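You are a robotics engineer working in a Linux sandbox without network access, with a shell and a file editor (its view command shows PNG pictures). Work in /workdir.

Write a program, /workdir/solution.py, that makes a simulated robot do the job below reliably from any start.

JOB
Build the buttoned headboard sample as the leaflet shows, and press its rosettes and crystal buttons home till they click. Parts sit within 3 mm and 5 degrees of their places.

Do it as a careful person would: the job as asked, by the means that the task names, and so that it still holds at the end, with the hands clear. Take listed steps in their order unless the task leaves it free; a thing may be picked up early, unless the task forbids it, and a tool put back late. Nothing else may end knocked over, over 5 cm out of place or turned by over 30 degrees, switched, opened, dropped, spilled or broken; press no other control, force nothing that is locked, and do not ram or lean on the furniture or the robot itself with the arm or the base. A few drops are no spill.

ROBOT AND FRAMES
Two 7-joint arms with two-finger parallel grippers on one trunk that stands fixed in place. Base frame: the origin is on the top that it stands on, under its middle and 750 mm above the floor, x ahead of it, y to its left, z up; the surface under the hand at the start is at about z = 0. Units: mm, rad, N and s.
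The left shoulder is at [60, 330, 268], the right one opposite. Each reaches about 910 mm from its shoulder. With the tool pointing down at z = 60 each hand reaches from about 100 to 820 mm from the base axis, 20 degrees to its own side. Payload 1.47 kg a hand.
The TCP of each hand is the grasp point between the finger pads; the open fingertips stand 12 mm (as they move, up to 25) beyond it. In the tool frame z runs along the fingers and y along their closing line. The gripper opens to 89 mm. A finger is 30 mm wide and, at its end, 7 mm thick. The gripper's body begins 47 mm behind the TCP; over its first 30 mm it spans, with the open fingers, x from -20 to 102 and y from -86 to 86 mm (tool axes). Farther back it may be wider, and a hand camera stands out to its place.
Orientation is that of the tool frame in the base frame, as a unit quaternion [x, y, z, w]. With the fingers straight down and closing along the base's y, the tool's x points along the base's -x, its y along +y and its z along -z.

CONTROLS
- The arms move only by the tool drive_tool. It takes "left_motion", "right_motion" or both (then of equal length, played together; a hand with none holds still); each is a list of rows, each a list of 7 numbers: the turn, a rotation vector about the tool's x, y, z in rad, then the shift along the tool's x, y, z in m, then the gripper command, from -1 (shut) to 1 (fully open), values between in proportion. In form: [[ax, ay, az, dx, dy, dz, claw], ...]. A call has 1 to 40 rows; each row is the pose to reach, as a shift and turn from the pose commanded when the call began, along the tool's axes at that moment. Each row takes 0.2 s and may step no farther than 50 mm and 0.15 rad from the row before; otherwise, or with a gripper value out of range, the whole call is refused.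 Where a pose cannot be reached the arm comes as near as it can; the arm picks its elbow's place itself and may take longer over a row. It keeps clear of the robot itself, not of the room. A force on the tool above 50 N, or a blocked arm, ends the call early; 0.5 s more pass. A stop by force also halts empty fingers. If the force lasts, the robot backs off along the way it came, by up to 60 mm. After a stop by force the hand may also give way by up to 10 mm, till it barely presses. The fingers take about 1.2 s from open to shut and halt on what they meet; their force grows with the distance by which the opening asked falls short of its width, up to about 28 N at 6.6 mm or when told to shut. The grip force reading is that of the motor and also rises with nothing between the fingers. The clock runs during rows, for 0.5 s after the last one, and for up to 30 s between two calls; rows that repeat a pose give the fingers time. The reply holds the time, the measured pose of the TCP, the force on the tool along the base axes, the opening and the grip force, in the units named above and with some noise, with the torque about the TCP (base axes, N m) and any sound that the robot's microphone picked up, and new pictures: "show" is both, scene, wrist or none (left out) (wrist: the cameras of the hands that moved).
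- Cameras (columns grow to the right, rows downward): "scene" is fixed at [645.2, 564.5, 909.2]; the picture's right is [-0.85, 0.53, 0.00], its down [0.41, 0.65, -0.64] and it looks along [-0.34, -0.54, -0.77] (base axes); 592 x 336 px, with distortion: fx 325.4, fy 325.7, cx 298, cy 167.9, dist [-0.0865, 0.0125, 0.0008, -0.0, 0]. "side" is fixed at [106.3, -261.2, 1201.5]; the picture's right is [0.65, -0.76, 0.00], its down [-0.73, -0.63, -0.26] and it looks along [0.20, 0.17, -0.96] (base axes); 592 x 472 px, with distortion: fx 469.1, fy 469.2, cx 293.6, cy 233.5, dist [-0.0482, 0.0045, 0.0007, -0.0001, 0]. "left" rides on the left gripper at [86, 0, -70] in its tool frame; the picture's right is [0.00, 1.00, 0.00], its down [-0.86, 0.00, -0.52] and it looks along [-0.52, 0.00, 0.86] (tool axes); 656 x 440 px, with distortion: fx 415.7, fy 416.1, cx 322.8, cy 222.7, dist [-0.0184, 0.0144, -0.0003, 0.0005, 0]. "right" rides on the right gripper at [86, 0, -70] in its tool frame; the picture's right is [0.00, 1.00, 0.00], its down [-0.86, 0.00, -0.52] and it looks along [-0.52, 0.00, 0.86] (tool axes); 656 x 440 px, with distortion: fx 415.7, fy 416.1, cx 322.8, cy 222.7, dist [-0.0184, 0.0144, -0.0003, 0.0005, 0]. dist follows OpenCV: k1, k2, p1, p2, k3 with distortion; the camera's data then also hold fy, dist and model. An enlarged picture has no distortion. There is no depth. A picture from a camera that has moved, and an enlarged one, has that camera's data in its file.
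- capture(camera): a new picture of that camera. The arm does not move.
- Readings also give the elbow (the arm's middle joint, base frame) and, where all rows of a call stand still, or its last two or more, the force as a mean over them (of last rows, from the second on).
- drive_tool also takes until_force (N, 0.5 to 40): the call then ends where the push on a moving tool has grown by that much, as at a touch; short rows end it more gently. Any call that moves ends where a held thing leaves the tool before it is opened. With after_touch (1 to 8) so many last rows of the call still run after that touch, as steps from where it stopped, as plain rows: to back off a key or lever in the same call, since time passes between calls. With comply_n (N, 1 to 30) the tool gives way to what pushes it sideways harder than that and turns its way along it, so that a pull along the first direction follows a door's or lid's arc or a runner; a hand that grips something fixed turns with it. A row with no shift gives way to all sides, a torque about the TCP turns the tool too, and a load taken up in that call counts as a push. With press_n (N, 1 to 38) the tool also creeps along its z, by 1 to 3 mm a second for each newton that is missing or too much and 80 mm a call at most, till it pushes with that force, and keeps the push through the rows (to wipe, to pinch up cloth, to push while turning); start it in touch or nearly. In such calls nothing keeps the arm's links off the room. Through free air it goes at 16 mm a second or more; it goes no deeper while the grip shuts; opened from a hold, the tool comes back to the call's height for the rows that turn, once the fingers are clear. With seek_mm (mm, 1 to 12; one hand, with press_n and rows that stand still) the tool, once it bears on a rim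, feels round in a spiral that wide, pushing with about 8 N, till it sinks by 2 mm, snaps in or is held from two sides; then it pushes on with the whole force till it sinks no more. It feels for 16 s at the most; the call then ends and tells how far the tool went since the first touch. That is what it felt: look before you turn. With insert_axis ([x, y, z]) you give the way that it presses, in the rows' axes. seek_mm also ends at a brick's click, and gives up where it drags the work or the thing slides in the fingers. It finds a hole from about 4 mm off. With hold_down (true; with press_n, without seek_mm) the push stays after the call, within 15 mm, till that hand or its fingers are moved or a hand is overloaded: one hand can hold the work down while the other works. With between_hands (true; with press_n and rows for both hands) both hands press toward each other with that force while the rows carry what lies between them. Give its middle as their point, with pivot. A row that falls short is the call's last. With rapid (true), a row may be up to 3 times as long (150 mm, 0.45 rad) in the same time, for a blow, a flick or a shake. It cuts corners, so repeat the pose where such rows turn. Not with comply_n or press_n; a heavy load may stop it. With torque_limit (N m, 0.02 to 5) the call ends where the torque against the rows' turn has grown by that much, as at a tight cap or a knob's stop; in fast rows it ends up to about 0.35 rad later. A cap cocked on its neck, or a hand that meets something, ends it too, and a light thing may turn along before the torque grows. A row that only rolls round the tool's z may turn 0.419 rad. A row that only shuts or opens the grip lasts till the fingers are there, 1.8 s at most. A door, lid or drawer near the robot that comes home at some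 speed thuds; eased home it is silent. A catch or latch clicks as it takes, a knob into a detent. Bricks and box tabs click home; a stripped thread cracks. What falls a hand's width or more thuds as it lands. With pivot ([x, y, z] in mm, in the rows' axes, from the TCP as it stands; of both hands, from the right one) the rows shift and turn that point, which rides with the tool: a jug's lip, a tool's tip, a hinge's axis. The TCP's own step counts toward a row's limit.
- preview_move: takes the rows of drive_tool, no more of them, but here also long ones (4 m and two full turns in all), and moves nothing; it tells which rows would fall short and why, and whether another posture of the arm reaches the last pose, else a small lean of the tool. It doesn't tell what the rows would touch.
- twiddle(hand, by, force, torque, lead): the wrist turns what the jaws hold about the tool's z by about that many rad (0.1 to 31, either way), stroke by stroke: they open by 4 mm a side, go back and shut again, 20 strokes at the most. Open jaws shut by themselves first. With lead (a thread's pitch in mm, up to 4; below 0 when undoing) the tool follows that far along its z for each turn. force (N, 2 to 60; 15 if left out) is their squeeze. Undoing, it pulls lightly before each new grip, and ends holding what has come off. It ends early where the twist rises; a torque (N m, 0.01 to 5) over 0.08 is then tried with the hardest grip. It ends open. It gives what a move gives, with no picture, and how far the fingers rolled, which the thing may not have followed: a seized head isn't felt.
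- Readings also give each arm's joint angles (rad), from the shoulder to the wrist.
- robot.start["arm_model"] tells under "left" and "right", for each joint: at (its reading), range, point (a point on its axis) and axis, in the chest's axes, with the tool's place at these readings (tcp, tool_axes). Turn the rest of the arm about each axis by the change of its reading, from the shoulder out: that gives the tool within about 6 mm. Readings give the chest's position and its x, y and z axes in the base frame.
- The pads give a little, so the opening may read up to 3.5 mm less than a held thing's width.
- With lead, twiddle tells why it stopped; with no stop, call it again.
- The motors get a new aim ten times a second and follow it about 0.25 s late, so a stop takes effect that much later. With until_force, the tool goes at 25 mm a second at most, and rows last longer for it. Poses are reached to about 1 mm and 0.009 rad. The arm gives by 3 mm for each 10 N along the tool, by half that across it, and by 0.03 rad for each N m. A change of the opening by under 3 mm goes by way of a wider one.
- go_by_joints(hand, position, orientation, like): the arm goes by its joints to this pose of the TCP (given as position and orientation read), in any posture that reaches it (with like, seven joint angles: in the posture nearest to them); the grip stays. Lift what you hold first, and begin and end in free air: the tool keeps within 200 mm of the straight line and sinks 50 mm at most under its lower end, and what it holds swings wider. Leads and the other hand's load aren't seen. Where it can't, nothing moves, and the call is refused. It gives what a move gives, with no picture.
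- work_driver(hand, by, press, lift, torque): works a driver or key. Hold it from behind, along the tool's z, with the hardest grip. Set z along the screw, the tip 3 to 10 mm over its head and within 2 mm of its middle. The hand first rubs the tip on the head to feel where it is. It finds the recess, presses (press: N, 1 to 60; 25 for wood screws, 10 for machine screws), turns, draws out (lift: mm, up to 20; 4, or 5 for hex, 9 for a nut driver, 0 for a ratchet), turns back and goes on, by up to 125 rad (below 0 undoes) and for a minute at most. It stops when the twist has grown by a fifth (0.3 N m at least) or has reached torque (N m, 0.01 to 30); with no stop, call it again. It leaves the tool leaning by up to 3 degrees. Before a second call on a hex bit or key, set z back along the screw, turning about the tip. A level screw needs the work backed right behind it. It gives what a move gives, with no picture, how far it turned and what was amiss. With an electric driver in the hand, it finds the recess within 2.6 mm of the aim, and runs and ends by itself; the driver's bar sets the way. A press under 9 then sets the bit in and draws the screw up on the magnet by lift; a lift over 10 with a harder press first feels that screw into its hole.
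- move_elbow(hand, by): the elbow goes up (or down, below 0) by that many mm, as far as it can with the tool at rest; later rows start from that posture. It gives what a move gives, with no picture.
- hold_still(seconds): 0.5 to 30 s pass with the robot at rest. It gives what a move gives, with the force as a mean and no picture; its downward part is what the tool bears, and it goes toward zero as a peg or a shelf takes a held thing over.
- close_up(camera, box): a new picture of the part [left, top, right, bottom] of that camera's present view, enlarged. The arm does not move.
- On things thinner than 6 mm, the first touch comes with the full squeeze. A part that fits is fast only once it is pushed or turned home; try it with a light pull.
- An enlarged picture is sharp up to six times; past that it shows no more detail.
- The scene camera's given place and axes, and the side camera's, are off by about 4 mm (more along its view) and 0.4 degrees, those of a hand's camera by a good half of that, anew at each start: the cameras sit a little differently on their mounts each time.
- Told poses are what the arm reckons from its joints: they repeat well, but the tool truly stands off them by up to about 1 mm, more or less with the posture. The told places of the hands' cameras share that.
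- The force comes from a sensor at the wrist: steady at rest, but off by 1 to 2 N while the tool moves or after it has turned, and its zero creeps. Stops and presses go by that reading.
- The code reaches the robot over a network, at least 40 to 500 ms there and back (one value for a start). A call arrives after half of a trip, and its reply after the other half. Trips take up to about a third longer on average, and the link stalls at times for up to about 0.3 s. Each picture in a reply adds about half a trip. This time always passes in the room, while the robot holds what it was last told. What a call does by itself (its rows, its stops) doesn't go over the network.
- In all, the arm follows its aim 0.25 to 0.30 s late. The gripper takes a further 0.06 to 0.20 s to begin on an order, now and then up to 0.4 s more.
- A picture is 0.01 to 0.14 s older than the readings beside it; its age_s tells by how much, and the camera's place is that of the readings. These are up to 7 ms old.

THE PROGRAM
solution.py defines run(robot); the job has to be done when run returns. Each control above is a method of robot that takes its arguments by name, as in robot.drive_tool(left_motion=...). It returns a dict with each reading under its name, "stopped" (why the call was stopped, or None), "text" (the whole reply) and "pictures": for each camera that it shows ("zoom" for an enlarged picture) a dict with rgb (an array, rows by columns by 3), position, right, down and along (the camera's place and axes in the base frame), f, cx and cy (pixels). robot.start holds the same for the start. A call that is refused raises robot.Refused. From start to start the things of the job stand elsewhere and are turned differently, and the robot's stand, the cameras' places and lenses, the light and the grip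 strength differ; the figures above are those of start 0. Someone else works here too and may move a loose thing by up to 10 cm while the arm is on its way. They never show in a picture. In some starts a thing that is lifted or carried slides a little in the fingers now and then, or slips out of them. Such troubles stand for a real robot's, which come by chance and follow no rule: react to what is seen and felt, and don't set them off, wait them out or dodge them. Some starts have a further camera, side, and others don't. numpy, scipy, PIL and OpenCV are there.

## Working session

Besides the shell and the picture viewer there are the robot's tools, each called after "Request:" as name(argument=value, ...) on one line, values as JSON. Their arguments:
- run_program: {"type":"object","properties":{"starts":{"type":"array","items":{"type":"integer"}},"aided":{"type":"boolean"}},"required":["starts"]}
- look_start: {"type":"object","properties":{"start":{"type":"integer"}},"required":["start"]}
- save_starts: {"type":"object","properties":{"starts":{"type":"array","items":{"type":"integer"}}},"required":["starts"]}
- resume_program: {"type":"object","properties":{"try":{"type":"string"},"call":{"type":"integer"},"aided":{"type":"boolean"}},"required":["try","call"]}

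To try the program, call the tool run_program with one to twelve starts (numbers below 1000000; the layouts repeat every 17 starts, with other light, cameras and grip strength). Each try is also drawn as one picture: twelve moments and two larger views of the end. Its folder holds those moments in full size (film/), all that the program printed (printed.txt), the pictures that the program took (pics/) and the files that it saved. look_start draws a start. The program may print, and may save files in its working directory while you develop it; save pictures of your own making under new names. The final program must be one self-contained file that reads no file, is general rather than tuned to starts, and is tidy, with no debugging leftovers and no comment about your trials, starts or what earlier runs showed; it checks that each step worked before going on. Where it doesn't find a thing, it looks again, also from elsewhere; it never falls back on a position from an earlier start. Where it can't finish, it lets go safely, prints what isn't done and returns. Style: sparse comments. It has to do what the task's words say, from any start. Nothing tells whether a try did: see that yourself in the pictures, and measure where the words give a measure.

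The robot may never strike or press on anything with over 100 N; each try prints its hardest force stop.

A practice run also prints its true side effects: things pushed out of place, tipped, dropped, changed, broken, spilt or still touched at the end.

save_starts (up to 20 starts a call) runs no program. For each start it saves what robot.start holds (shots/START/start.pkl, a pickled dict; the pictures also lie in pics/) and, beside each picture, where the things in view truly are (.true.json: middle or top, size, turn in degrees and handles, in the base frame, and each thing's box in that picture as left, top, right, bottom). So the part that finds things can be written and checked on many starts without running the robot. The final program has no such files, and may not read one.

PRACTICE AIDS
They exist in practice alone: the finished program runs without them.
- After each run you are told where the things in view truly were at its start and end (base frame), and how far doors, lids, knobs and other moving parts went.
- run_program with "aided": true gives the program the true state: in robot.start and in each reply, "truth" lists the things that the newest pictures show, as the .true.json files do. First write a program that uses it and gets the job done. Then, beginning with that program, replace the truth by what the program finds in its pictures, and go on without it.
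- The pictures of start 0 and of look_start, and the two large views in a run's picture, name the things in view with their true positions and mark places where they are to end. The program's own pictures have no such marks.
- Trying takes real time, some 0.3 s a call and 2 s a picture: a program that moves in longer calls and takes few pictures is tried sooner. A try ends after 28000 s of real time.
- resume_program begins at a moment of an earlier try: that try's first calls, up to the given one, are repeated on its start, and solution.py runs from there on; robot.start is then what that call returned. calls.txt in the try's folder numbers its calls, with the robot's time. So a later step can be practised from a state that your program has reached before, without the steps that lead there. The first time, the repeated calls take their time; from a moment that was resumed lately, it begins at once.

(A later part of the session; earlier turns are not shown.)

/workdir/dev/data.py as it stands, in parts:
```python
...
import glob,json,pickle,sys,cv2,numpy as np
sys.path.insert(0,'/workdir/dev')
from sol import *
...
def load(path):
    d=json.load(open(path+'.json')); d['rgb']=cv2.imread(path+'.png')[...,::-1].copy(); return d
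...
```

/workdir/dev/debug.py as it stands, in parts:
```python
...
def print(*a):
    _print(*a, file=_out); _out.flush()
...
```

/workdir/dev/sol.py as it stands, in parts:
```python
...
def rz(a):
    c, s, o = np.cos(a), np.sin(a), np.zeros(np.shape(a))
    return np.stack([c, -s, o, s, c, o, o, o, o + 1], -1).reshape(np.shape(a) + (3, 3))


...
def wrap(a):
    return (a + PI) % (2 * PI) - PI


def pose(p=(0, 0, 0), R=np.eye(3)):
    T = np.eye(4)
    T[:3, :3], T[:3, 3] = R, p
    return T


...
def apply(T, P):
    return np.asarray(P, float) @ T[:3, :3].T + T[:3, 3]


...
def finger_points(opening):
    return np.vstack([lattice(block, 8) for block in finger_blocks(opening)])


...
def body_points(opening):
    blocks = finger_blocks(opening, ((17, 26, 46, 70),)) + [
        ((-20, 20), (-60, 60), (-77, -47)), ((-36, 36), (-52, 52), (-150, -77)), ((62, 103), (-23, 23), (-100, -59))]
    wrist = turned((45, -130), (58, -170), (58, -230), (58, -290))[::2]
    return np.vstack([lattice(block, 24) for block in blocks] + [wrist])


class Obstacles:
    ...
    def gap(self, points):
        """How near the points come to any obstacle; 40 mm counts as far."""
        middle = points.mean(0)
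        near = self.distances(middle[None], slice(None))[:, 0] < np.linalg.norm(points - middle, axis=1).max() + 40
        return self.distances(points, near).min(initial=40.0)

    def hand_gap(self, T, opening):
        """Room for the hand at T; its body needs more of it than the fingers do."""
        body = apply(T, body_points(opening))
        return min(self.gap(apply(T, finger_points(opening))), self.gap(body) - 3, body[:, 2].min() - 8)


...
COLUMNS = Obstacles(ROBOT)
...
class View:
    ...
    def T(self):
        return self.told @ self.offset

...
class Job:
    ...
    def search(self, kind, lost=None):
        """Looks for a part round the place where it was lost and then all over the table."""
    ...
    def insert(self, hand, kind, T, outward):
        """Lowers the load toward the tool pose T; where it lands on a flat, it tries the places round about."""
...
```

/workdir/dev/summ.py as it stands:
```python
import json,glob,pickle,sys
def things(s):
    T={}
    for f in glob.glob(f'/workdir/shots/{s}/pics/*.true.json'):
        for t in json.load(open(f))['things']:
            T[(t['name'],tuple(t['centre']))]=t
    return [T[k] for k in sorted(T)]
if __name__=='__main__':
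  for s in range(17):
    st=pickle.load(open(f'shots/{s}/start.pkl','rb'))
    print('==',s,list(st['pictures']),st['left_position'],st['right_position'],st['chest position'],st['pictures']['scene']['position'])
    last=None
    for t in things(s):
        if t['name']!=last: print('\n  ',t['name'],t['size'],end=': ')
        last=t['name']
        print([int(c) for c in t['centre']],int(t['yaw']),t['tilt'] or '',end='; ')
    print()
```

```bash
cd /workdir/dev; cat > t45.py <<'E'
from data import *
import re
out=sum((pickle.load(open(f'/workdir/runs/031_start{k}/guard.pkl','rb')) for k in (3,4)),[])
S=[]
for h,col,b,spin,tilt,z,op,q,q2,poses,text in out:
    m=re.search(r'\(row (\d+): ([^;]*); short by ([\d.]+) mm and ([\d.]+) rad',text)
    if not m or 'meet' not in m.group(2) or int(m.group(1))==1: continue
    k=int(m.group(1))-1; T=pose(float(m.group(3))*rz(b)[:,0])@poses[k]
    S.append(dict(h=h,col=col,b=b,rel=wrap(spin-b),tilt=tilt,z=z,op=op,q=q,T=T,why=m.group(2),d=np.linalg.norm(T[:2,3]-col),k=k))
if __name__=='__main__':
    import matplotlib; matplotlib.use('Agg')
E
python3 -c "import matplotlib" 2>&1; cat > /tmp/p.py <<'E'
import sys; sys.path.insert(0,'/workdir/dev'); 
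sys.argv=['x']
from t45 import *
print(len(S))
for col in ((60,330),(0,0)):
  for z in (20,45,80,160):
    A=[s for s in S if s['z']==z and s['col']==col]
    if not A: continue
    for name,fn in (('gap46',lambda s:COLUMNS.hand_gap(s['T'],46)),('fing89',lambda s:COLUMNS.gap(apply(s['T'],finger_points(89)))),('body89',lambda s:COLUMNS.gap(apply(s['T'],body_points(89)))),('all89',lambda s:COLUMNS.gap(apply(s['T'],np.vstack([finger_points(89),body_points(89)]))))):
        print(col,z,name,len(A),np.percentile([fn(s) for s in A],[0,10,25,50,75,90,100]))
A=sorted([s for s in S if s['z']==45 and s['col']==(60,330)],key=lambda s:(s['tilt'],abs(s['rel'])))
for s in A: print(s['h'][0],'t%5.2f rel%5.0f b%4.0f d %4.0f'%(s['tilt'],np.degrees(s['rel']),np.degrees(s['b']),s['d']),'f89 %4.0f b89 %4.0f'%(COLUMNS.gap(apply(s['T'],finger_points(89))),COLUMNS.gap(apply(s['T'],body_points(89)))),'q6 %.1f'%s['q'][5],s['why'][-8:],end=' | ' if A.index(s)%2==0 else '\n')
E
python3 /tmp/p.py | cut -c1-230
```

```text
Traceback (most recent call last):
  File "<string>", line 1, in <module>
    import matplotlib
ModuleNotFoundError: No module named 'matplotlib'
638
(60, 330) 20 gap46 142 [-18.15 -13.32  -4.36   5.7   15.77  21.97  34.81]
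(60, 330) 20 fing89 142 [-17.8   -3.92   2.85  13.32  24.05  31.59  40.  ]
(60, 330) 20 body89 142 [-15.15  -4.26   1.23   7.89  15.47  28.48  40.  ]
(60, 330) 20 all89 142 [-17.8   -6.91  -2.24   5.09  12.19  17.74  40.  ]
(60, 330) 45 gap46 144 [-17.51  -6.66   5.41  11.24  16.47  19.76  37.  ]
(60, 330) 45 fing89 144 [-9.91  2.43  7.57 15.21 22.96 28.63 40.  ]
(60, 330) 45 body89 144 [-14.51  -4.92   1.48   8.06  19.54  29.7   40.  ]
(60, 330) 45 all89 144 [-14.51  -4.92   0.32   5.75  12.84  19.27  35.53]
(60, 330) 80 gap46 144 [-17.16  -7.72   0.93   6.99  13.05  16.91  37.  ]
(60, 330) 80 fing89 144 [-9.91 -1.93  3.61 10.08 18.35 26.38 40.  ]
(60, 330) 80 body89 144 [-14.16  -8.    -4.76   1.55  17.52  30.82  40.  ]
(60, 330) 80 all89 144 [-14.16  -8.4   -5.15   1.2    7.36  20.26  40.  ]
(60, 330) 160 gap46 144 [-18.56  -8.26  -2.03   2.78   7.4   22.79  37.  ]
(60, 330) 160 fing89 144 [-16.97  -7.66  -1.11   6.45  16.96  39.54  40.  ]
(60, 330) 160 body89 144 [-15.95 -10.01  -6.96  -1.87  15.25  37.04  40.  ]
(60, 330) 160 all89 144 [-16.97 -11.51  -7.64  -3.6    6.6   21.06  40.  ]
(0, 0) 20 gap46 23 [-15.04 -15.04  -9.74  -5.99  -4.99  -3.44  -2.88]
(0, 0) 20 fing89 23 [-13.86  -8.18  -7.27   0.31   8.88  14.69  31.34]
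(0, 0) 20 body89 23 [-15.04 -13.19  -8.71  -2.99   0.05  12.2   25.09]
(0, 0) 20 all89 23 [-15.04 -13.73 -12.59  -6.75  -2.55  -0.36   7.97]
(0, 0) 45 gap46 21 [-10.67  -9.92  -8.46   3.7    6.18   7.8    9.82]
(0, 0) 45 fing89 21 [-14.24 -12.77  -4.14   0.24   6.36  19.82  20.87]
(0, 0) 45 body89 21 [-19.24 -19.   -12.67   5.65   9.3   15.82  33.11]
(0, 0) 45 all89 21 [-19.24 -19.   -12.67  -5.79   6.36   8.29  19.82]
(0, 0) 80 gap46 17 [-14.3  -13.91 -12.88 -12.18  -8.23  -6.1    0.12]
(0, 0) 80 fing89 17 [-28.86 -21.74 -16.44  -9.66  -7.48  -1.64   3.46]
(0, 0) 80 body89 17 [-9.53 -9.25 -5.45 -4.    8.27  8.79 10.72]
(0, 0) 80 all89 17 [-28.86 -21.74 -16.44  -9.66  -7.48  -1.64   3.46]
(0, 0) 160 gap46 3 [-7.31 -7.13 -6.87 -6.43 -0.13  3.65  6.17]
(0, 0) 160 fing89 3 [-2.2  -0.19  2.81  7.82  9.78 10.96 11.75]
(0, 0) 160 body89 3 [ 1.93  8.72 18.92 35.9  37.95 39.18 40.  ]
(0, 0) 160 all89 3 [-2.2  -1.37 -0.13  1.93  6.84  9.79 11.75]
r t-0.90 rel   -3 b -30 d  107 f89   30 b89   23 q6 1.2 t's body | l t-0.90 rel   -5 b -36 d  104 f89   26 b89   20 q6 -1.5 t's body
l t-0.90 rel   35 b -53 d  117 f89   12 b89   24 q6 1.8 t's body | l t-0.90 rel  -43 b -39 d  119 f89    8 b89   24 q6 1.7 t's body
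l t-0.90 rel  -53 b   2 d  125 f89    8 b89   30 q6 1.7 t's body | l t-0.90 rel   75 b  -4 d  123 f89   -2 b89    2 q6 1.7 t's body
l t-0.90 rel  -81 b -25 d  122 f89   -4 b89   -5 q6 -1.3 t's body | l t-0.90 rel   85 b -65 d  137 f89   11 b89    6 q6 1.5 t's body
l t-0.90 rel  -89 b -24 d  139 f89   13 b89    5 q6 1.5 t's body | l t-0.90 rel -100 b -57 d  142 f89   14 b89    4 q6 1.5 t's body
r t-0.90 rel -100 b -58 d  143 f89   15 b89    4 q6 0.9 t's body | l t-0.60 rel    4 b -44 d  110 f89   32 b89   -8 q6 1.6 t's body
l t-0.60 rel   12 b -18 d  116 f89   30 b89   -4 q6 1.6 t's body | l t-0.60 rel   14 b   8 d  117 f89   29 b89   -4 q6 1.6 t's body
l t-0.60 rel   17 b  40 d  116 f89   26 b89   -6 q6 1.6 t's body | l t-0.60 rel   18 b -29 d  115 f89   24 b89   -7 q6 1.6 t's body
l t-0.60 rel   23 b  34 d  117 f89   22 b89   -6 q6 1.6 t's body | l t-0.60 rel   38 b -50 d  117 f89    9 b89   -2 q6 1.5 t's body
l t-0.60 rel  -44 b  36 d  120 f89    8 b89    3 q6 1.5 t's body | l t-0.60 rel   44 b  63 d  111 f89   -1 b89   -5 q6 1.5 t's body
r t-0.60 rel  -47 b -18 d  123 f89    8 b89    9 q6 0.7 t's body | r t-0.60 rel  -52 b -67 d  153 f89   35 b89   23 q6 -0.5 t's body
l t-0.60 rel   53 b -28 d  121 f89    4 b89   10 q6 1.5 t's body | r t-0.60 rel   68 b -35 d  129 f89    6 b89    7 q6 1.9 t's body
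l t-0.60 rel   76 b -62 d  135 f89    9 b89    6 q6 1.5 t's body | l t-0.60 rel  -76 b  19 d  139 f89   13 b89    9 q6 1.5 t's body
l t-0.60 rel  -87 b -32 d  143 f89   17 b89    7 q6 1.5 t's body | l t-0.60 rel  -91 b -52 d  140 f89   14 b89    3 q6 1.5 t's body
r t-0.60 rel  -92 b -28 d  150 f89   24 b89   13 q6 0.2 t's body | l t-0.60 rel   94 b  71 d  137 f89   11 b89    0 q6 -1.2 t's body
l t-0.30 rel  -34 b  33 d  134 f89   30 b89   -6 q6 1.4 t's body | l t-0.30 rel   43 b  34 d  123 f89   13 b89   -5 q6 1.4 t's body
r t-0.30 rel  -45 b -37 d  121 f89    9 b89   -3 q6 0.7 t's body | r t-0.30 rel  -49 b -42 d  116 f89    2 b89   -1 q6 0.6 t's body
r t-0.30 rel   54 b -65 d  119 f89    2 b89    2 q6 1.0 t's body | l t-0.30 rel   57 b -30 d  125 f89    7 b89    5 q6 -1.1 t's body
r t-0.30 rel  -68 b -68 d  121 f89   -2 b89   -9 q6 0.7 t's body | r t-0.30 rel  -73 b -41 d  131 f89    6 b89   -3 q6 0.6 t's body
l t-0.30 rel  -74 b  49 d  140 f89   15 b89    6 q6 -1.1 t's body | r t-0.30 rel  -78 b -70 d  130 f89    4 b89   -5 q6 0.8 t's body
r t-0.30 rel  -82 b -17 d  148 f89   22 b89   11 q6 0.7 t's body | l t-0.30 rel  -87 b  35 d  150 f89   24 b89   13 q6 -1.1 t's body
l t-0.30 rel   89 b  28 d  148 f89   22 b89   12 q6 -1.1 t's body | r t-0.30 rel   99 b -33 d  171 f89   40 b89   32 q6 1.7 ther arm
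l t-0.30 rel  107 b  14 d  157 f89   28 b89   15 q6 -1.0 t's body | r t-0.30 rel  108 b -48 d  172 f89   40 b89   29 q6 1.5 ther arm
r t-0.30 rel -111 b -63 d  149 f89   20 b89    5 q6 0.9 t's body | l t 0.00 rel  -40 b -17 d  132 f89   26 b89   -5 q6 -1.1 t's body
l t 0.00 rel   42 b -58 d  119 f89   12 b89   -9 q6 -1.0 t's body | l t 0.00 rel  -49 b -66 d  114 f89    2 b89  -15 q6 -1.1 t's body
l t 0.00 rel  -52 b -44 d  117 f89    4 b89  -12 q6 -1.1 t's body | l t 0.00 rel  -62 b  39 d  140 f89   20 b89    6 q6 -1.1 t's body
l t 0.00 rel   71 b  -4 d  149 f89   24 b89   11 q6 -1.1 t's body | l t 0.00 rel   83 b -32 d  150 f89   24 b89   12 q6 -1.0 t's body
r t 0.00 rel   84 b -63 d  143 f89   17 b89    6 q6 1.0 t's body | r t 0.00 rel   89 b -69 d  141 f89   15 b89    5 q6 1.0 t's body
l t 0.00 rel  -89 b  48 d  147 f89   21 b89   11 q6 -1.1 t's body | l t 0.00 rel   94 b  74 d  141 f89   15 b89    4 q6 -1.0 t's body
l t 0.00 rel -102 b  47 d  143 f89   17 b89    5 q6 -1.0 t's body | l t 0.00 rel -111 b -59 d  141 f89   17 b89    4 q6 -1.0 t's body
l t 0.00 rel -132 b  71 d  114 f89    3 b89  -14 q6 -1.1 t's body | l t 0.00 rel -148 b -22 d  122 f89   23 b89   -2 q6 -1.0 t's body
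l t 0.00 rel -165 b -43 d  125 f89   40 b89    4 q6 -1.1 t's body | r t 0.00 rel -168 b -69 d  120 f89   38 b89   -2 q6 1.0 t's body
r t 0.00 rel  173 b -72 d  119 f89   40 b89   -4 q6 1.0 t's body | l t 0.15 rel   70 b  69 d  138 f89   11 b89   -3 q6 -1.0 t's body
l t 0.15 rel   80 b  48 d  149 f89   22 b89   10 q6 -1.0 t's body | l t 0.15 rel  -93 b -48 d  147 f89   21 b89   10 q6 -1.1 t's body
r t 0.15 rel   94 b -64 d  139 f89   13 b89    2 q6 0.9 t's body | r t 0.15 rel   99 b -70 d  173 f89   40 b89   36 q6 -1.1 ther arm
l t 0.15 rel -100 b  19 d  148 f89   22 b89   11 q6 -1.1 t's body | l t 0.15 rel  102 b -65 d  133 f89    7 b89   -4 q6 -1.1 t's body
l t 0.15 rel -108 b -27 d  145 f89   20 b89    9 q6 -1.1 t's body | l t 0.15 rel  110 b -52 d  130 f89    6 b89   -5 q6 -1.1 t's body
l t 0.15 rel -118 b -54 d  133 f89   13 b89    3 q6 -1.1 t's body | l t 0.15 rel -119 b -73 d  128 f89    8 b89   -1 q6 -1.1 t's body
r t 0.15 rel -127 b -58 d  125 f89    9 b89    4 q6 1.1 t's body | r t 0.15 rel  150 b -19 d  125 f89   26 b89   19 q6 1.1 ther arm
l t 0.15 rel  152 b  56 d  115 f89   18 b89   11 q6 -1.1 t's body | l t 0.15 rel  160 b -12 d  116 f89   26 b89   19 q6 -1.2 t's body
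r t 0.15 rel  167 b -44 d  111 f89   27 b89   14 q6 0.9 t's body | l t 0.30 rel   66 b  54 d  146 f89   17 b89    2 q6 -1.1 t's body
l t 0.30 rel   83 b -40 d  150 f89   23 b89   12 q6 -1.1 t's body | r t 0.30 rel  -83 b -22 d  172 f89   40 b89   34 q6 1.8 ther arm
l t 0.30 rel   86 b -20 d  154 f89   28 b89   17 q6 -1.1 t's body | r t 0.30 rel  -97 b -54 d  145 f89   19 b89    8 q6 1.3 t's body
l t 0.30 rel   99 b -33 d  141 f89   15 b89    5 q6 -1.1 t's body | r t 0.30 rel -118 b -73 d  126 f89    6 b89    1 q6 1.0 t's body
r t 0.30 rel -119 b -67 d  125 f89    5 b89    1 q6 1.1 t's body | l t 0.30 rel -127 b -71 d  115 f89   -1 b89    1 q6 -1.1 t's body
l t 0.30 rel  128 b  68 d  114 f89   -2 b89    1 q6 -1.1 t's body | l t 0.30 rel  129 b -27 d  118 f89    3 b89    5 q6 -1.1 t's body
l t 0.30 rel  147 b  44 d  117 f89   15 b89   21 q6 -1.2 t's body | l t 0.30 rel  151 b  16 d  115 f89   17 b89   23 q6 -1.2 t's body
r t 0.30 rel -152 b -24 d  113 f89   16 b89   23 q6 1.4 ther arm | l t 0.30 rel -154 b -31 d  111 f89   15 b89   22 q6 -1.2 t's body
l t 0.30 rel  155 b  32 d  114 f89   19 b89   26 q6 -1.2 t's body | l t 0.30 rel -165 b  25 d  104 f89   18 b89   23 q6 -1.3 t's body
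r t 0.30 rel -177 b -53 d   98 f89   23 b89   20 q6 0.8 t's body | l t 0.45 rel  -79 b -42 d  157 f89   29 b89   18 q6 -1.1 t's body
l t 0.45 rel   86 b  32 d  154 f89   28 b89   17 q6 -1.1 t's body | r t 0.45 rel   89 b -29 d  150 f89   24 b89   14 q6 0.5 t's body
l t 0.45 rel  -94 b   9 d  149 f89   23 b89   13 q6 -1.1 t's body | l t 0.45 rel   95 b  47 d  148 f89   22 b89   12 q6 -1.1 t's body
l t 0.45 rel  -99 b -37 d  146 f89   20 b89   11 q6 -1.1 t's body | l t 0.45 rel   99 b -24 d  140 f89   14 b89    5 q6 -1.1 t's body
l t 0.45 rel -103 b -14 d  143 f89   17 b89   10 q6 -1.2 t's body | l t 0.45 rel -105 b  -1 d  140 f89   14 b89    8 q6 -1.2 t's body
l t 0.45 rel  113 b  31 d  132 f89    9 b89    6 q6 1.4 t's body | l t 0.45 rel  121 b  -7 d  122 f89    2 b89    5 q6 1.5 t's body
l t 0.45 rel -126 b -14 d  121 f89    3 b89    9 q6 1.5 t's body | l t 0.45 rel -126 b  34 d  118 f89    0 b89    7 q6 1.5 t's body
l t 0.45 rel -138 b   7 d  119 f89    9 b89   22 q6 1.5 t's body | r t 0.45 rel  140 b -37 d  115 f89    6 b89   22 q6 0.5 t's body
l t 0.45 rel  140 b  -2 d  120 f89   11 b89   26 q6 1.5 t's body | l t 0.45 rel -140 b -57 d  113 f89    5 b89   20 q6 1.5 t's body
l t 0.60 rel   81 b -47 d  149 f89   22 b89   11 q6 -1.2 t's body | l t 0.60 rel   83 b  47 d  153 f89   26 b89   15 q6 -1.2 t's body
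l t 0.60 rel  -99 b  18 d  139 f89   13 b89    6 q6 1.5 t's body | r t 0.60 rel -100 b -50 d  142 f89   16 b89    9 q6 1.7 t's body
l t 0.60 rel -101 b  32 d  130 f89    4 b89   -1 q6 1.5 t's body | l t 0.60 rel -105 b -61 d  134 f89    9 b89    5 q6 1.5 t's body
l t 0.60 rel  126 b -11 d  123 f89    5 b89   17 q6 1.6 t's body | l t 0.60 rel -130 b -26 d  122 f89    6 b89   21 q6 1.6 t's body
l t 0.60 rel -144 b -71 d  110 f89    4 b89   28 q6 1.6 t's body | l t 0.60 rel -144 b -33 d  119 f89   13 b89   36 q6 1.6 t's body
r t 0.60 rel  146 b -26 d  119 f89   14 b89   37 q6 0.7 t's body | r t 0.60 rel  153 b -71 d  102 f89    5 b89   30 q6 0.1 t's body
r t 0.60 rel -156 b -33 d  117 f89   21 b89   40 q6 1.4 t's body | r t 0.60 rel  161 b -24 d  111 f89   20 b89   40 q6 1.0 t's body
r t 0.60 rel -173 b -22 d  111 f89   29 b89   40 q6 1.4 t's body | l t 0.60 rel  173 b  69 d  102 f89   22 b89   40 q6 1.6 t's body
r t 0.75 rel  -86 b -53 d  152 f89   26 b89   15 q6 2.0 t's body | l t 0.75 rel  -92 b  33 d  139 f89   13 b89    4 q6 1.5 t's body
l t 0.75 rel -100 b  -6 d  138 f89   12 b89    8 q6 1.6 t's body | l t 0.75 rel -105 b  12 d  124 f89   -1 b89   -1 q6 1.6 t's body
l t 0.75 rel -106 b  56 d  115 f89  -10 b89   -7 q6 1.6 t's body | r t 0.75 rel  113 b -39 d  120 f89   -2 b89    5 q6 -0.1 t's body
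r t 0.75 rel  130 b -36 d  120 f89    4 b89   25 q6 0.0 t's body | r t 0.75 rel  134 b -50 d  116 f89    2 b89   26 q6 -0.3 t's body
r t 0.75 rel -152 b -56 d  115 f89   16 b89   40 q6 1.1 t's body | l t 0.75 rel -152 b -44 d  117 f89   18 b89   40 q6 1.7 t's body
l t 0.75 rel  163 b  49 d  112 f89   22 b89   40 q6 1.7 t's body | l t 0.75 rel -163 b -13 d  116 f89   26 b89   40 q6 1.7 t's body
```

```bash
cd /workdir/dev; cat > t46.py <<'E'
import sys; from t45 import *
A=[s for s in S if s['col']==(60,330)]
TT=np.array([s['T'] for s in A]); TT[:,:2,3]-=(60,330)
# radial table near rel=180
for z in (20,45,80,160):
    B=sorted([s for s in A if s['z']==z and (abs(s['rel'])>2.5 and s['tilt']>=.3)],key=lambda s:s['b'])
    print(z,' '.join('b%.0f/r%.0f/t%.2f:%.0f'%(np.degrees(s['b']),180-abs(np.degrees(s['rel'])),s['tilt'],s['d']) for s in B))
def boxd(P,c,h):
    o=np.abs(P-c)-h; return np.linalg.norm(np.maximum(o,0),axis=-1)+np.minimum(o.max(-1),0)
def model(x,kind):
    J=kind[1]; C=x[:4*J].reshape(J,4); rest=x[4*J:]
    L=np.einsum('nji,nkj->nki',TT[:,:3,:3],C[None,:,:3]-TT[:,None,:3,3]); L[...,1]=np.abs(L[...,1])
    if kind[0]=='s':
        H=rest.reshape(-1,4); D=np.linalg.norm(L[:,:,None]-H[:,:3],axis=-1)-H[:,3]-C[:,3,None]
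    else:
        H=rest.reshape(-1,6); D=boxd(L[:,:,None],H[:,:3],H[:,3:])-C[:,3,None]
    return D.reshape(len(TT),-1).min(1)
rng=np.random.default_rng(0)
for kind in (('b',7),('s',7)):
    best=None
    for it in range(6):
        C=np.array([[0,0,z,65] for z in np.linspace(10,300,7)],float)
        H=np.array([[0,0,-15,15,55,30],[0,0,-100,38,45,60],[82,0,-80,20,23,20],[0,0,-230,50,50,70]],float) if kind[0]=='b' else np.array([[0,40,0,18],[0,0,0,15],[0,45,-35,22],[0,0,-45,30],[0,20,-100,40],[82,0,-80,28],[0,0,-180,50],[0,0,-260,55]],float)
        x0=np.r_[C.ravel(),H.ravel()]; x1=x0+rng.normal(0,3*(it>0),len(x0))
        r=least_squares(lambda x:np.r_[model(x,kind),(x-x0)*.05],x1,loss='soft_l1',f_scale=2,max_nfev=60)
        if best is None or r.cost<best.cost: best=r
    e=model(best.x,kind); print(kind,best.cost,np.percentile(e,[0,5,25,50,75,95,100])); print(best.x[:28].reshape(-1,4).round()); print(best.x[28:].reshape(-1,6 if kind[0]=='b' else 4).round())
E
python3 t46.py
```

```text
20 b-71/r27/t0.60:83 b-71/r36/t0.60:97 b-56/r28/t0.75:99 b-53/r3/t0.30:96 b-44/r28/t0.75:100 b-33/r36/t0.60:105 b-33/r24/t0.60:100 b-31/r26/t0.30:104 b-26/r34/t0.60:102 b-24/r19/t0.60:93 b-24/r28/t0.30:105 b-22/r7/t0.60:93 b-13/r17/t0.75:96 b16/r29/t0.30:106 b25/r15/t0.30:104 b32/r25/t0.30:105 b44/r33/t0.30:105 b49/r17/t0.75:93 b69/r7/t0.60:85
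45 b-71/r27/t0.60:102 b-71/r36/t0.60:110 b-56/r28/t0.75:115 b-53/r3/t0.30:98 b-44/r28/t0.75:117 b-33/r36/t0.60:119 b-33/r24/t0.60:117 b-31/r26/t0.30:111 b-26/r34/t0.60:119 b-24/r19/t0.60:111 b-24/r28/t0.30:113 b-22/r7/t0.60:111 b-13/r17/t0.75:116 b16/r29/t0.30:115 b25/r15/t0.30:104 b32/r25/t0.30:114 b44/r33/t0.30:117 b49/r17/t0.75:112 b69/r7/t0.60:102
80 b-71/r27/t0.60:102 b-71/r36/t0.60:110 b-56/r28/t0.75:115 b-53/r3/t0.30:100 b-44/r28/t0.75:117 b-33/r36/t0.60:119 b-33/r24/t0.60:117 b-31/r26/t0.30:114 b-26/r34/t0.60:119 b-24/r19/t0.60:112 b-24/r28/t0.30:118 b-22/r7/t0.60:111 b-13/r17/t0.75:116 b16/r29/t0.30:115 b25/r15/t0.30:104 b32/r25/t0.30:122 b44/r33/t0.30:121 b49/r17/t0.75:112 b69/r7/t0.60:102
160 b-71/r27/t0.60:98 b-71/r36/t0.60:100 b-56/r28/t0.75:104 b-53/r3/t0.30:108 b-44/r28/t0.75:105 b-33/r36/t0.60:107 b-33/r24/t0.60:105 b-31/r26/t0.30:107 b-26/r34/t0.60:106 b-24/r19/t0.60:110 b-24/r28/t0.30:143 b-22/r7/t0.60:121 b-13/r17/t0.75:105 b16/r29/t0.30:105 b25/r15/t0.30:103 b32/r25/t0.30:128 b44/r33/t0.30:106 b49/r17/t0.75:104 b69/r7/t0.60:96
('b', 7) 2750.480379053476 [-19.11  -7.52  -2.12  -0.05   2.7    7.77  35.37]
[[  0.  -0.  10.  65.]
 [ 11.  -1.  59. 143.]
 [ 14.   3. 110. 142.]
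 [ -3.   1. 167. 141.]
 [  5.   3. 205. 140.]
 [ 29. -11. 290. 141.]
 [-25. -22. 251. 140.]]
[[   2.  -29.  -41.  -36.   26.   20.]
 [  -8.  -50. -125.  -17.   -5.   46.]
 [  10.   70.  -93.  162.   93. -137.]
 [ -23.   51. -161. -137.  101.  139.]]
('s', 7) 2971.7085666849475 [-16.64  -3.66  -1.04  -0.14   1.12  16.56  67.46]
[[ -2.   8.  36.  47.]
 [ -2.   1.  61.  51.]
 [ 16.  -0.  70.  57.]
 [ 10.   3. 138.  52.]
 [  5.   2. 174.  55.]
 [  4.  -9. 258.  65.]
 [ -6.   1. 302.  57.]]
[[   0.   19.   15.   31.]
 [  35.   49.    4.   -5.]
 [   0.   63.  -48.   22.]
 [ -22.   31.    6.   14.]
 [ -34.   12.  -76.   27.]
 [ 115.   18.  -86.    7.]
 [  -8.    6. -184.   42.]
 [  -2.   15. -270.   46.]]
```

```bash
cd /workdir/dev; cat > t47.py <<'E'
import sys; from t45 import *
A=[s for s in S if s['col']==(60,330) and s['z']<100 and 'body' in s['why']]
TT=np.array([s['T'] for s in A]); TT[:,:2,3]-=(60,330)
def segd(p,d,q,e):
    # distance between segments p+s d, q+t e (broadcast)
    r=p-q; a=(d*d).sum(-1)+1e-9; ee=(e*e).sum(-1)+1e-9; f=(e*r).sum(-1); c=(d*r).sum(-1); b=(d*e).sum(-1)
    s=np.clip((b*f-c*ee)/(a*ee-b*b+1e-6),0,1); t=np.clip((b*s+f)/ee,0,1); s=np.clip((b*t-c)/a,0,1)
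    return np.linalg.norm(r+s[...,None]*d-t[...,None]*e,axis=-1)
def model(x,J,full=False):
    C=x[:5*J].reshape(J,5); H=x[5*J:].reshape(-1,7); H=np.vstack([H,H*(1,-1,1,1,-1,1,1)])
    p=np.einsum('nij,kj->nki',TT[:,:3,:3],H[:,:3])+TT[:,None,:3,3]; d=np.einsum('nij,kj->nki',TT[:,:3,:3],H[:,3:6]-H[:,:3])
    e=np.c_[np.zeros((J,2)),C[:,3]-C[:,2]]
    D=segd(p[:,:,None],d[:,:,None],C[:,:3],e)-H[:,6,None]-C[:,4]
    D=D.reshape(len(TT),-1)
    return (D.min(1),D.argmin(1)) if full else D.min(1)
rng=np.random.default_rng(int(sys.argv[1])); J=int(sys.argv[2]); best=None
for it in range(14):
    C=np.array([[10,0,60,130,60],[0,0,100,260,50]],float)[:J]
    H=np.array([[0,20,15,0,20,-20,25],[0,0,-45,0,60,-45,25],[0,0,-100,0,0,-200,42],[82,0,-80,82,10,-80,28],[0,45,0,0,55,-30,12]],float)
    x0=np.r_[C.ravel(),H.ravel()]; x1=(x0 if best is None or it<5 else best.x)+rng.normal(0,5*(it>0),len(x0))
    r=least_squares(lambda x:np.r_[model(x,J),(x-x0)*.02],x1,loss='cauchy',f_scale=2,max_nfev=60)
    if best is None or r.cost<best.cost: best=r
e,w=model(best.x,J,True); print(best.cost,np.percentile(e,[0,5,25,50,75,95,100])); print(best.x[:5*J].reshape(-1,5).round()); print(best.x[5*J:].reshape(-1,7).round()); print(np.bincount(w//J%5),np.bincount(w%J))
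for s,x in zip(A,e):
    if abs(x)>7: print(s['h'][0],'z%d t%5.2f rel%5.0f b%4.0f d %4.0f e %.0f'%(s['z'],s['tilt'],np.degrees(s['rel']),np.degrees(s['b']),s['d'],x),end=' | ')
E
(python3 t47.py 0 1 > /tmp/o1 & python3 t47.py 1 2 > /tmp/o2; wait); cat /tmp/o1; echo; cat /tmp/o2
```

```text
768.2686104518808 [-12.63 -10.27  -1.85  -0.19   1.11   3.57  69.44]
[[ 16.  -0.  59. 149.  45.]]
[[  14.  -26.   15.    0.   65.  -47.   30.]
 [ -20.   30.   20.   -4.   71.  -89.   21.]
 [ -26.   -4.  -84.   -0.    0. -200.   43.]
 [  82.  -16.  -44.   82.   10.  -80.   11.]
 [   0.   45.    0.    0.   55.  -30.   12.]]
[249  96  27  34] [406]
l z20 t 0.00 rel   42 b -58 d  173 e 50 | l z20 t 0.00 rel  -89 b  48 d  172 e 22 | l z80 t-0.60 rel  -91 b -52 d  129 e -9 | l z20 t 0.00 rel  -52 b -44 d  128 e 8 | l z80 t 0.45 rel  -99 b -37 d  134 e -11 | l z20 t 0.00 rel  -62 b  39 d  175 e 32 | l z80 t 0.00 rel  -62 b  39 d  134 e -8 | l z20 t 0.15 rel  152 b  56 d  135 e 25 | l z20 t 0.00 rel  -40 b -17 d  175 e 37 | l z80 t 0.45 rel   99 b -24 d  127 e -11 | l z80 t-0.60 rel  -87 b -32 d  130 e -10 | l z80 t 0.15 rel -119 b -73 d  119 e -10 | l z80 t-0.30 rel  -87 b  35 d  144 e -8 | l z80 t 0.60 rel   83 b  47 d  146 e -7 | l z80 t 0.30 rel   99 b -33 d  131 e -10 | l z80 t 0.60 rel   81 b -47 d  138 e -10 | l z80 t 0.15 rel  160 b -12 d  106 e -10 | l z80 t 0.45 rel -103 b -14 d  132 e -9 | l z80 t 0.15 rel -118 b -54 d  123 e -11 | l z80 t 0.45 rel   86 b  32 d  145 e -9 | l z80 t 0.75 rel -100 b  -6 d  127 e -8 | l z80 t 0.45 rel  113 b  31 d  120 e -10 | l z80 t 0.45 rel  -94 b   9 d  141 e -7 | l z80 t 0.00 rel -111 b -59 d  133 e -10 | l z80 t 0.15 rel  -93 b -48 d  138 e -12 | l z80 t 0.15 rel -108 b -27 d  136 e -10 | l z80 t 0.45 rel   95 b  47 d  140 e -7 | l z20 t-0.90 rel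   -5 b -36 d   84 e -9 | l z80 t 0.30 rel   83 b -40 d  140 e -11 | r z80 t 0.15 rel   94 b -64 d  133 e -8 | r z80 t 0.30 rel -119 b -67 d  113 e -11 | r z80 t 0.30 rel  -97 b -54 d  136 e -10 | r z80 t 0.45 rel   89 b -29 d  138 e -10 | r z80 t 0.30 rel -118 b -73 d  114 e -10 | r z80 t 0.00 rel   89 b -69 d  135 e -9 | r z80 t-0.30 rel  -73 b -41 d  120 e -10 | l z45 t-0.30 rel  -34 b  33 d  134 e 10 | l z80 t-0.30 rel  -34 b  33 d  133 e 9 | l z80 t-0.60 rel  -76 b  19 d  125 e -11 | l z80 t 0.45 rel -105 b  -1 d  130 e -8 | l z80 t-0.60 rel   76 b -62 d  121 e -11 | l z20 t-0.90 rel  -43 b -39 d   99 e -9 | l z80 t 0.00 rel   83 b -32 d  142 e -11 | l z80 t 0.30 rel   86 b -20 d  143 e -11 | l z80 t-0.90 rel  -89 b -24 d  124 e -12 | l z80 t-0.90 rel   85 b -65 d  124 e -13 | l z80 t-0.30 rel  107 b  14 d  149 e -8 | l z80 t 0.45 rel  -79 b -42 d  144 e -11 | l z80 t 0.00 rel   71 b  -4 d  141 e -9 | l z20 t 0.00 rel -102 b  47 d  175 e 29 | l z80 t 0.60 rel -105 b -61 d  121 e -11 | r z80 t 0.60 rel -100 b -50 d  129 e -11 | r z80 t-0.30 rel -111 b -63 d  139 e -9 | r z80 t-0.60 rel  -92 b -28 d  136 e -10 | r z80 t-0.30 rel  -82 b -17 d  137 e -10 | r z20 t-0.60 rel  -52 b -67 d  177 e 69 | r z45 t-0.60 rel  -52 b -67 d  153 e 41 | r z80 t-0.60 rel  -52 b -67 d  121 e 8 | r z80 t 0.75 rel  -86 b -53 d  139 e -11 | 
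780.624996767663 [-12.69 -10.3   -1.99  -0.11   1.12   3.95  72.01]
[[ 16.   0.  59. 161.  46.]
 [-17.  -0.  73. 256.  47.]]
[[  -1.   22.   12.   -0.   27.  -24.   41.]
 [  -1.   -3.  -43.    0.   65.  -47.   29.]
 [ -45.    6.  -93.    4.    3. -203.   24.]
 [  83.    4.  -79.   91.  -18.  -53.    7.]
 [  -0.   43.   -6.    2.   59.  -28.   13.]]
[130 222  18  36] [394  12]
l z20 t 0.00 rel   42 b -58 d  173 e 50 | l z20 t 0.00 rel  -89 b  48 d  172 e 22 | l z80 t-0.60 rel  -91 b -52 d  129 e -9 | l z20 t 0.00 rel  -52 b -44 d  128 e 8 | l z20 t 0.00 rel  -49 b -66 d  123 e 8 | l z80 t 0.45 rel  -99 b -37 d  134 e -12 | l z20 t 0.00 rel  -62 b  39 d  175 e 32 | l z80 t 0.00 rel  -62 b  39 d  134 e -8 | l z20 t 0.15 rel  152 b  56 d  135 e 28 | l z45 t 0.15 rel  152 b  56 d  115 e 8 | l z80 t 0.30 rel  155 b  32 d  122 e 8 | l z20 t 0.00 rel  -40 b -17 d  175 e 34 | l z80 t 0.45 rel   99 b -24 d  127 e -11 | l z80 t-0.60 rel  -87 b -32 d  130 e -10 | l z80 t 0.15 rel -119 b -73 d  119 e -11 | l z80 t-0.30 rel  -87 b  35 d  144 e -8 | l z80 t 0.60 rel   83 b  47 d  146 e -8 | l z80 t 0.30 rel   99 b -33 d  131 e -11 | l z80 t 0.60 rel   81 b -47 d  138 e -10 | l z80 t 0.15 rel  160 b -12 d  106 e -8 | l z80 t 0.45 rel -103 b -14 d  132 e -9 | l z80 t 0.15 rel -118 b -54 d  123 e -11 | l z80 t 0.45 rel   86 b  32 d  145 e -9 | l z80 t 0.75 rel -100 b  -6 d  127 e -8 | l z80 t 0.45 rel  113 b  31 d  120 e -10 | l z80 t 0.45 rel  -94 b   9 d  141 e -7 | l z80 t 0.00 rel -111 b -59 d  133 e -10 | l z80 t 0.15 rel  -93 b -48 d  138 e -12 | l z80 t 0.15 rel -108 b -27 d  136 e -10 | l z80 t 0.45 rel   95 b  47 d  140 e -8 | l z20 t-0.90 rel   -5 b -36 d   84 e -7 | l z80 t 0.30 rel   83 b -40 d  140 e -11 | r z80 t 0.15 rel   94 b -64 d  133 e -8 | r z80 t 0.30 rel -119 b -67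 d  113 e -11 | r z80 t 0.30 rel  -97 b -54 d  136 e -11 | r z80 t 0.45 rel   89 b -29 d  138 e -10 | r z80 t 0.30 rel -118 b -73 d  114 e -10 | r z80 t 0.00 rel   89 b -69 d  135 e -9 | r z80 t-0.30 rel  -73 b -41 d  120 e -10 | l z45 t-0.30 rel  -34 b  33 d  134 e 8 | l z80 t-0.30 rel  -34 b  33 d  133 e 8 | l z80 t-0.60 rel  -76 b  19 d  125 e -11 | l z80 t 0.45 rel -105 b  -1 d  130 e -8 | l z80 t-0.60 rel   76 b -62 d  121 e -11 | l z80 t 0.00 rel   83 b -32 d  142 e -11 | l z80 t 0.30 rel   86 b -20 d  143 e -11 | l z80 t-0.90 rel  -89 b -24 d  124 e -12 | l z80 t-0.90 rel   85 b -65 d  124 e -13 | l z80 t-0.30 rel  107 b  14 d  149 e -8 | l z80 t 0.45 rel  -79 b -42 d  144 e -11 | l z80 t 0.00 rel   71 b  -4 d  141 e -9 | l z20 t 0.00 rel -102 b  47 d  175 e 29 | l z80 t 0.60 rel -105 b -61 d  121 e -11 | r z80 t 0.60 rel -100 b -50 d  129 e -11 | r z80 t-0.30 rel -111 b -63 d  139 e -9 | r z80 t-0.60 rel  -92 b -28 d  136 e -10 | r z80 t-0.30 rel  -82 b -17 d  137 e -10 | r z20 t-0.60 rel  -52 b -67 d  177 e 72 | r z45 t-0.60 rel  -52 b -67 d  153 e 43 | r z80 t-0.60 rel  -52 b -67 d  121 e 9 | r z80 t 0.75 rel  -86 b -53 d  139 e -11 | 
```

```bash
cd /workdir/dev; cat > t48.py <<'E'
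import sys; from t45 import *
A=[s for s in S if s['k']>3 and not (s['z']==20 and abs(s['tilt'])<.2)]
TT=np.array([s['T'] for s in A]); mast=np.array([s['col']==(0,0) for s in A])
def model(x,full=False):
    C=x[:15].reshape(3,5); H=x[15:].reshape(-1,4); n=len(H); H=np.vstack([H,H*(1,-1,1,1)])
    p=np.einsum('nij,kj->nki',TT[:,:3,:3],H[:,:3])+TT[:,None,:3,3]; p=p[:,:,None]
    D=np.sqrt((p[...,0]-C[:,0])**2+(p[...,1]-C[:,1])**2+(p[...,2]-np.clip(p[...,2],C[:,2],C[:,3]))**2)-H[:,3,None]-C[:,4]
    D=D.reshape(len(TT),-1)
    return (D.min(1),D.argmin(1)//3%n,D.argmin(1)%3) if full else D.min(1)
rng=np.random.default_rng(int(sys.argv[1])); best=None
for it in range(24):
    C=np.array([[76,330,59,100,46],[60,330,150,290,50],[0,0,40,100,40]],float)
    H=np.array([[0,22,12,41],[0,65,-47,29],[0,0,-60,40],[0,0,-130,43],[0,0,-200,43],[82,0,-80,20]],float)
    x0=np.r_[C.ravel(),H.ravel()]; x1=(x0 if best is None or it<8 else best.x)+rng.normal(0,6*(it>0),len(x0))
    r=least_squares(lambda x:np.r_[model(x),(x-x0)*.03],x1,loss='cauchy',f_scale=2.5,max_nfev=50)
    if best is None or r.cost<best.cost: best=r
e,w,c=model(best.x,True); print(best.cost,np.percentile(e,[0,5,25,50,75,95,100])); print(best.x[:15].reshape(-1,5).round()); print(best.x[15:].reshape(-1,4).round()); print(np.bincount(w),np.bincount(c))
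for z in (20,45,80,160): print(z,np.percentile([x for s,x in zip(A,e) if s['z']==z and s['col'][0]],[0,5,25,50,75,95,100]))
print('mast',np.percentile(e[mast],[0,5,25,50,75,95,100]))
print('front',np.percentile([x for s,x in zip(A,e) if abs(s['rel'])>2.3 and s['tilt']>.2 and s['z']<100 and s['col'][0]],[0,5,25,50,75,95,100]))
E
(python3 t48.py 0 > /tmp/o1 & python3 t48.py 1 > /tmp/o2; wait); cat /tmp/o1; echo; cat /tmp/o2
```

```text
1651.3894119472334 [-18.92  -8.48  -1.32   0.05   1.43  15.44  65.58]
[[ 77. 330.  54.  76.  49.]
 [ 68. 332. 119. 293.  45.]
 [ -2.  -2.  45.  45.  36.]]
[[  -1.   21.   13.   37.]
 [   0.   61.  -52.   30.]
 [   2.  -11.  -77.   60.]
 [  -1.   -3. -135.   48.]
 [ -52.   14.  -83.   23.]
 [  99.   16.  -66.   16.]]
[216 287  15   0  34  47] [280 260  59]
20 [-9.98 -5.21 -1.13 -0.03  0.62  2.4  65.58]
45 [-2.46 -1.6  -0.48  0.67  1.54  4.82 42.64]
80 [-10.83  -3.3   -1.55  -0.21   1.12   8.41  37.13]
160 [-12.02 -10.11  -3.29   0.04   4.    37.4   63.95]
mast [-18.92 -16.02  -7.56  -0.28   1.36  17.2   44.96]
front [-7.61 -4.86 -1.04  0.09  1.47  3.3   8.62]

1684.4504750409087 [-12.73  -7.04  -1.31   0.08   1.49  15.63  63.81]
[[ 77. 330.  54.  76.  53.]
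 [ 67. 332.  96. 298.  49.]
 [ 17.  -2.   9. 105.  12.]]
[[  -0.   21.   14.   34.]
 [   0.   61.  -52.   27.]
 [ -56.   17.  -81.   15.]
 [  -1.    9. -136.   39.]
 [ -38.   -0. -191.   38.]
 [  89.    4.  -77.   29.]]
[212 299  35   0   7  46] [278 262  59]
20 [-10.83  -5.4   -1.17   0.02   0.71   3.49  34.08]
45 [-5.9  -1.7  -0.48  0.58  1.57  4.88 42.23]
80 [-10.88  -3.35  -1.52  -0.23   1.05   8.47  37.22]
160 [-11.83  -9.89  -3.29   0.09   4.02  36.93  63.81]
mast [-12.73 -10.08  -4.93   0.25   5.33  15.61  28.22]
front [-7.86 -5.05 -1.    0.05  1.34  3.26  8.68]
```

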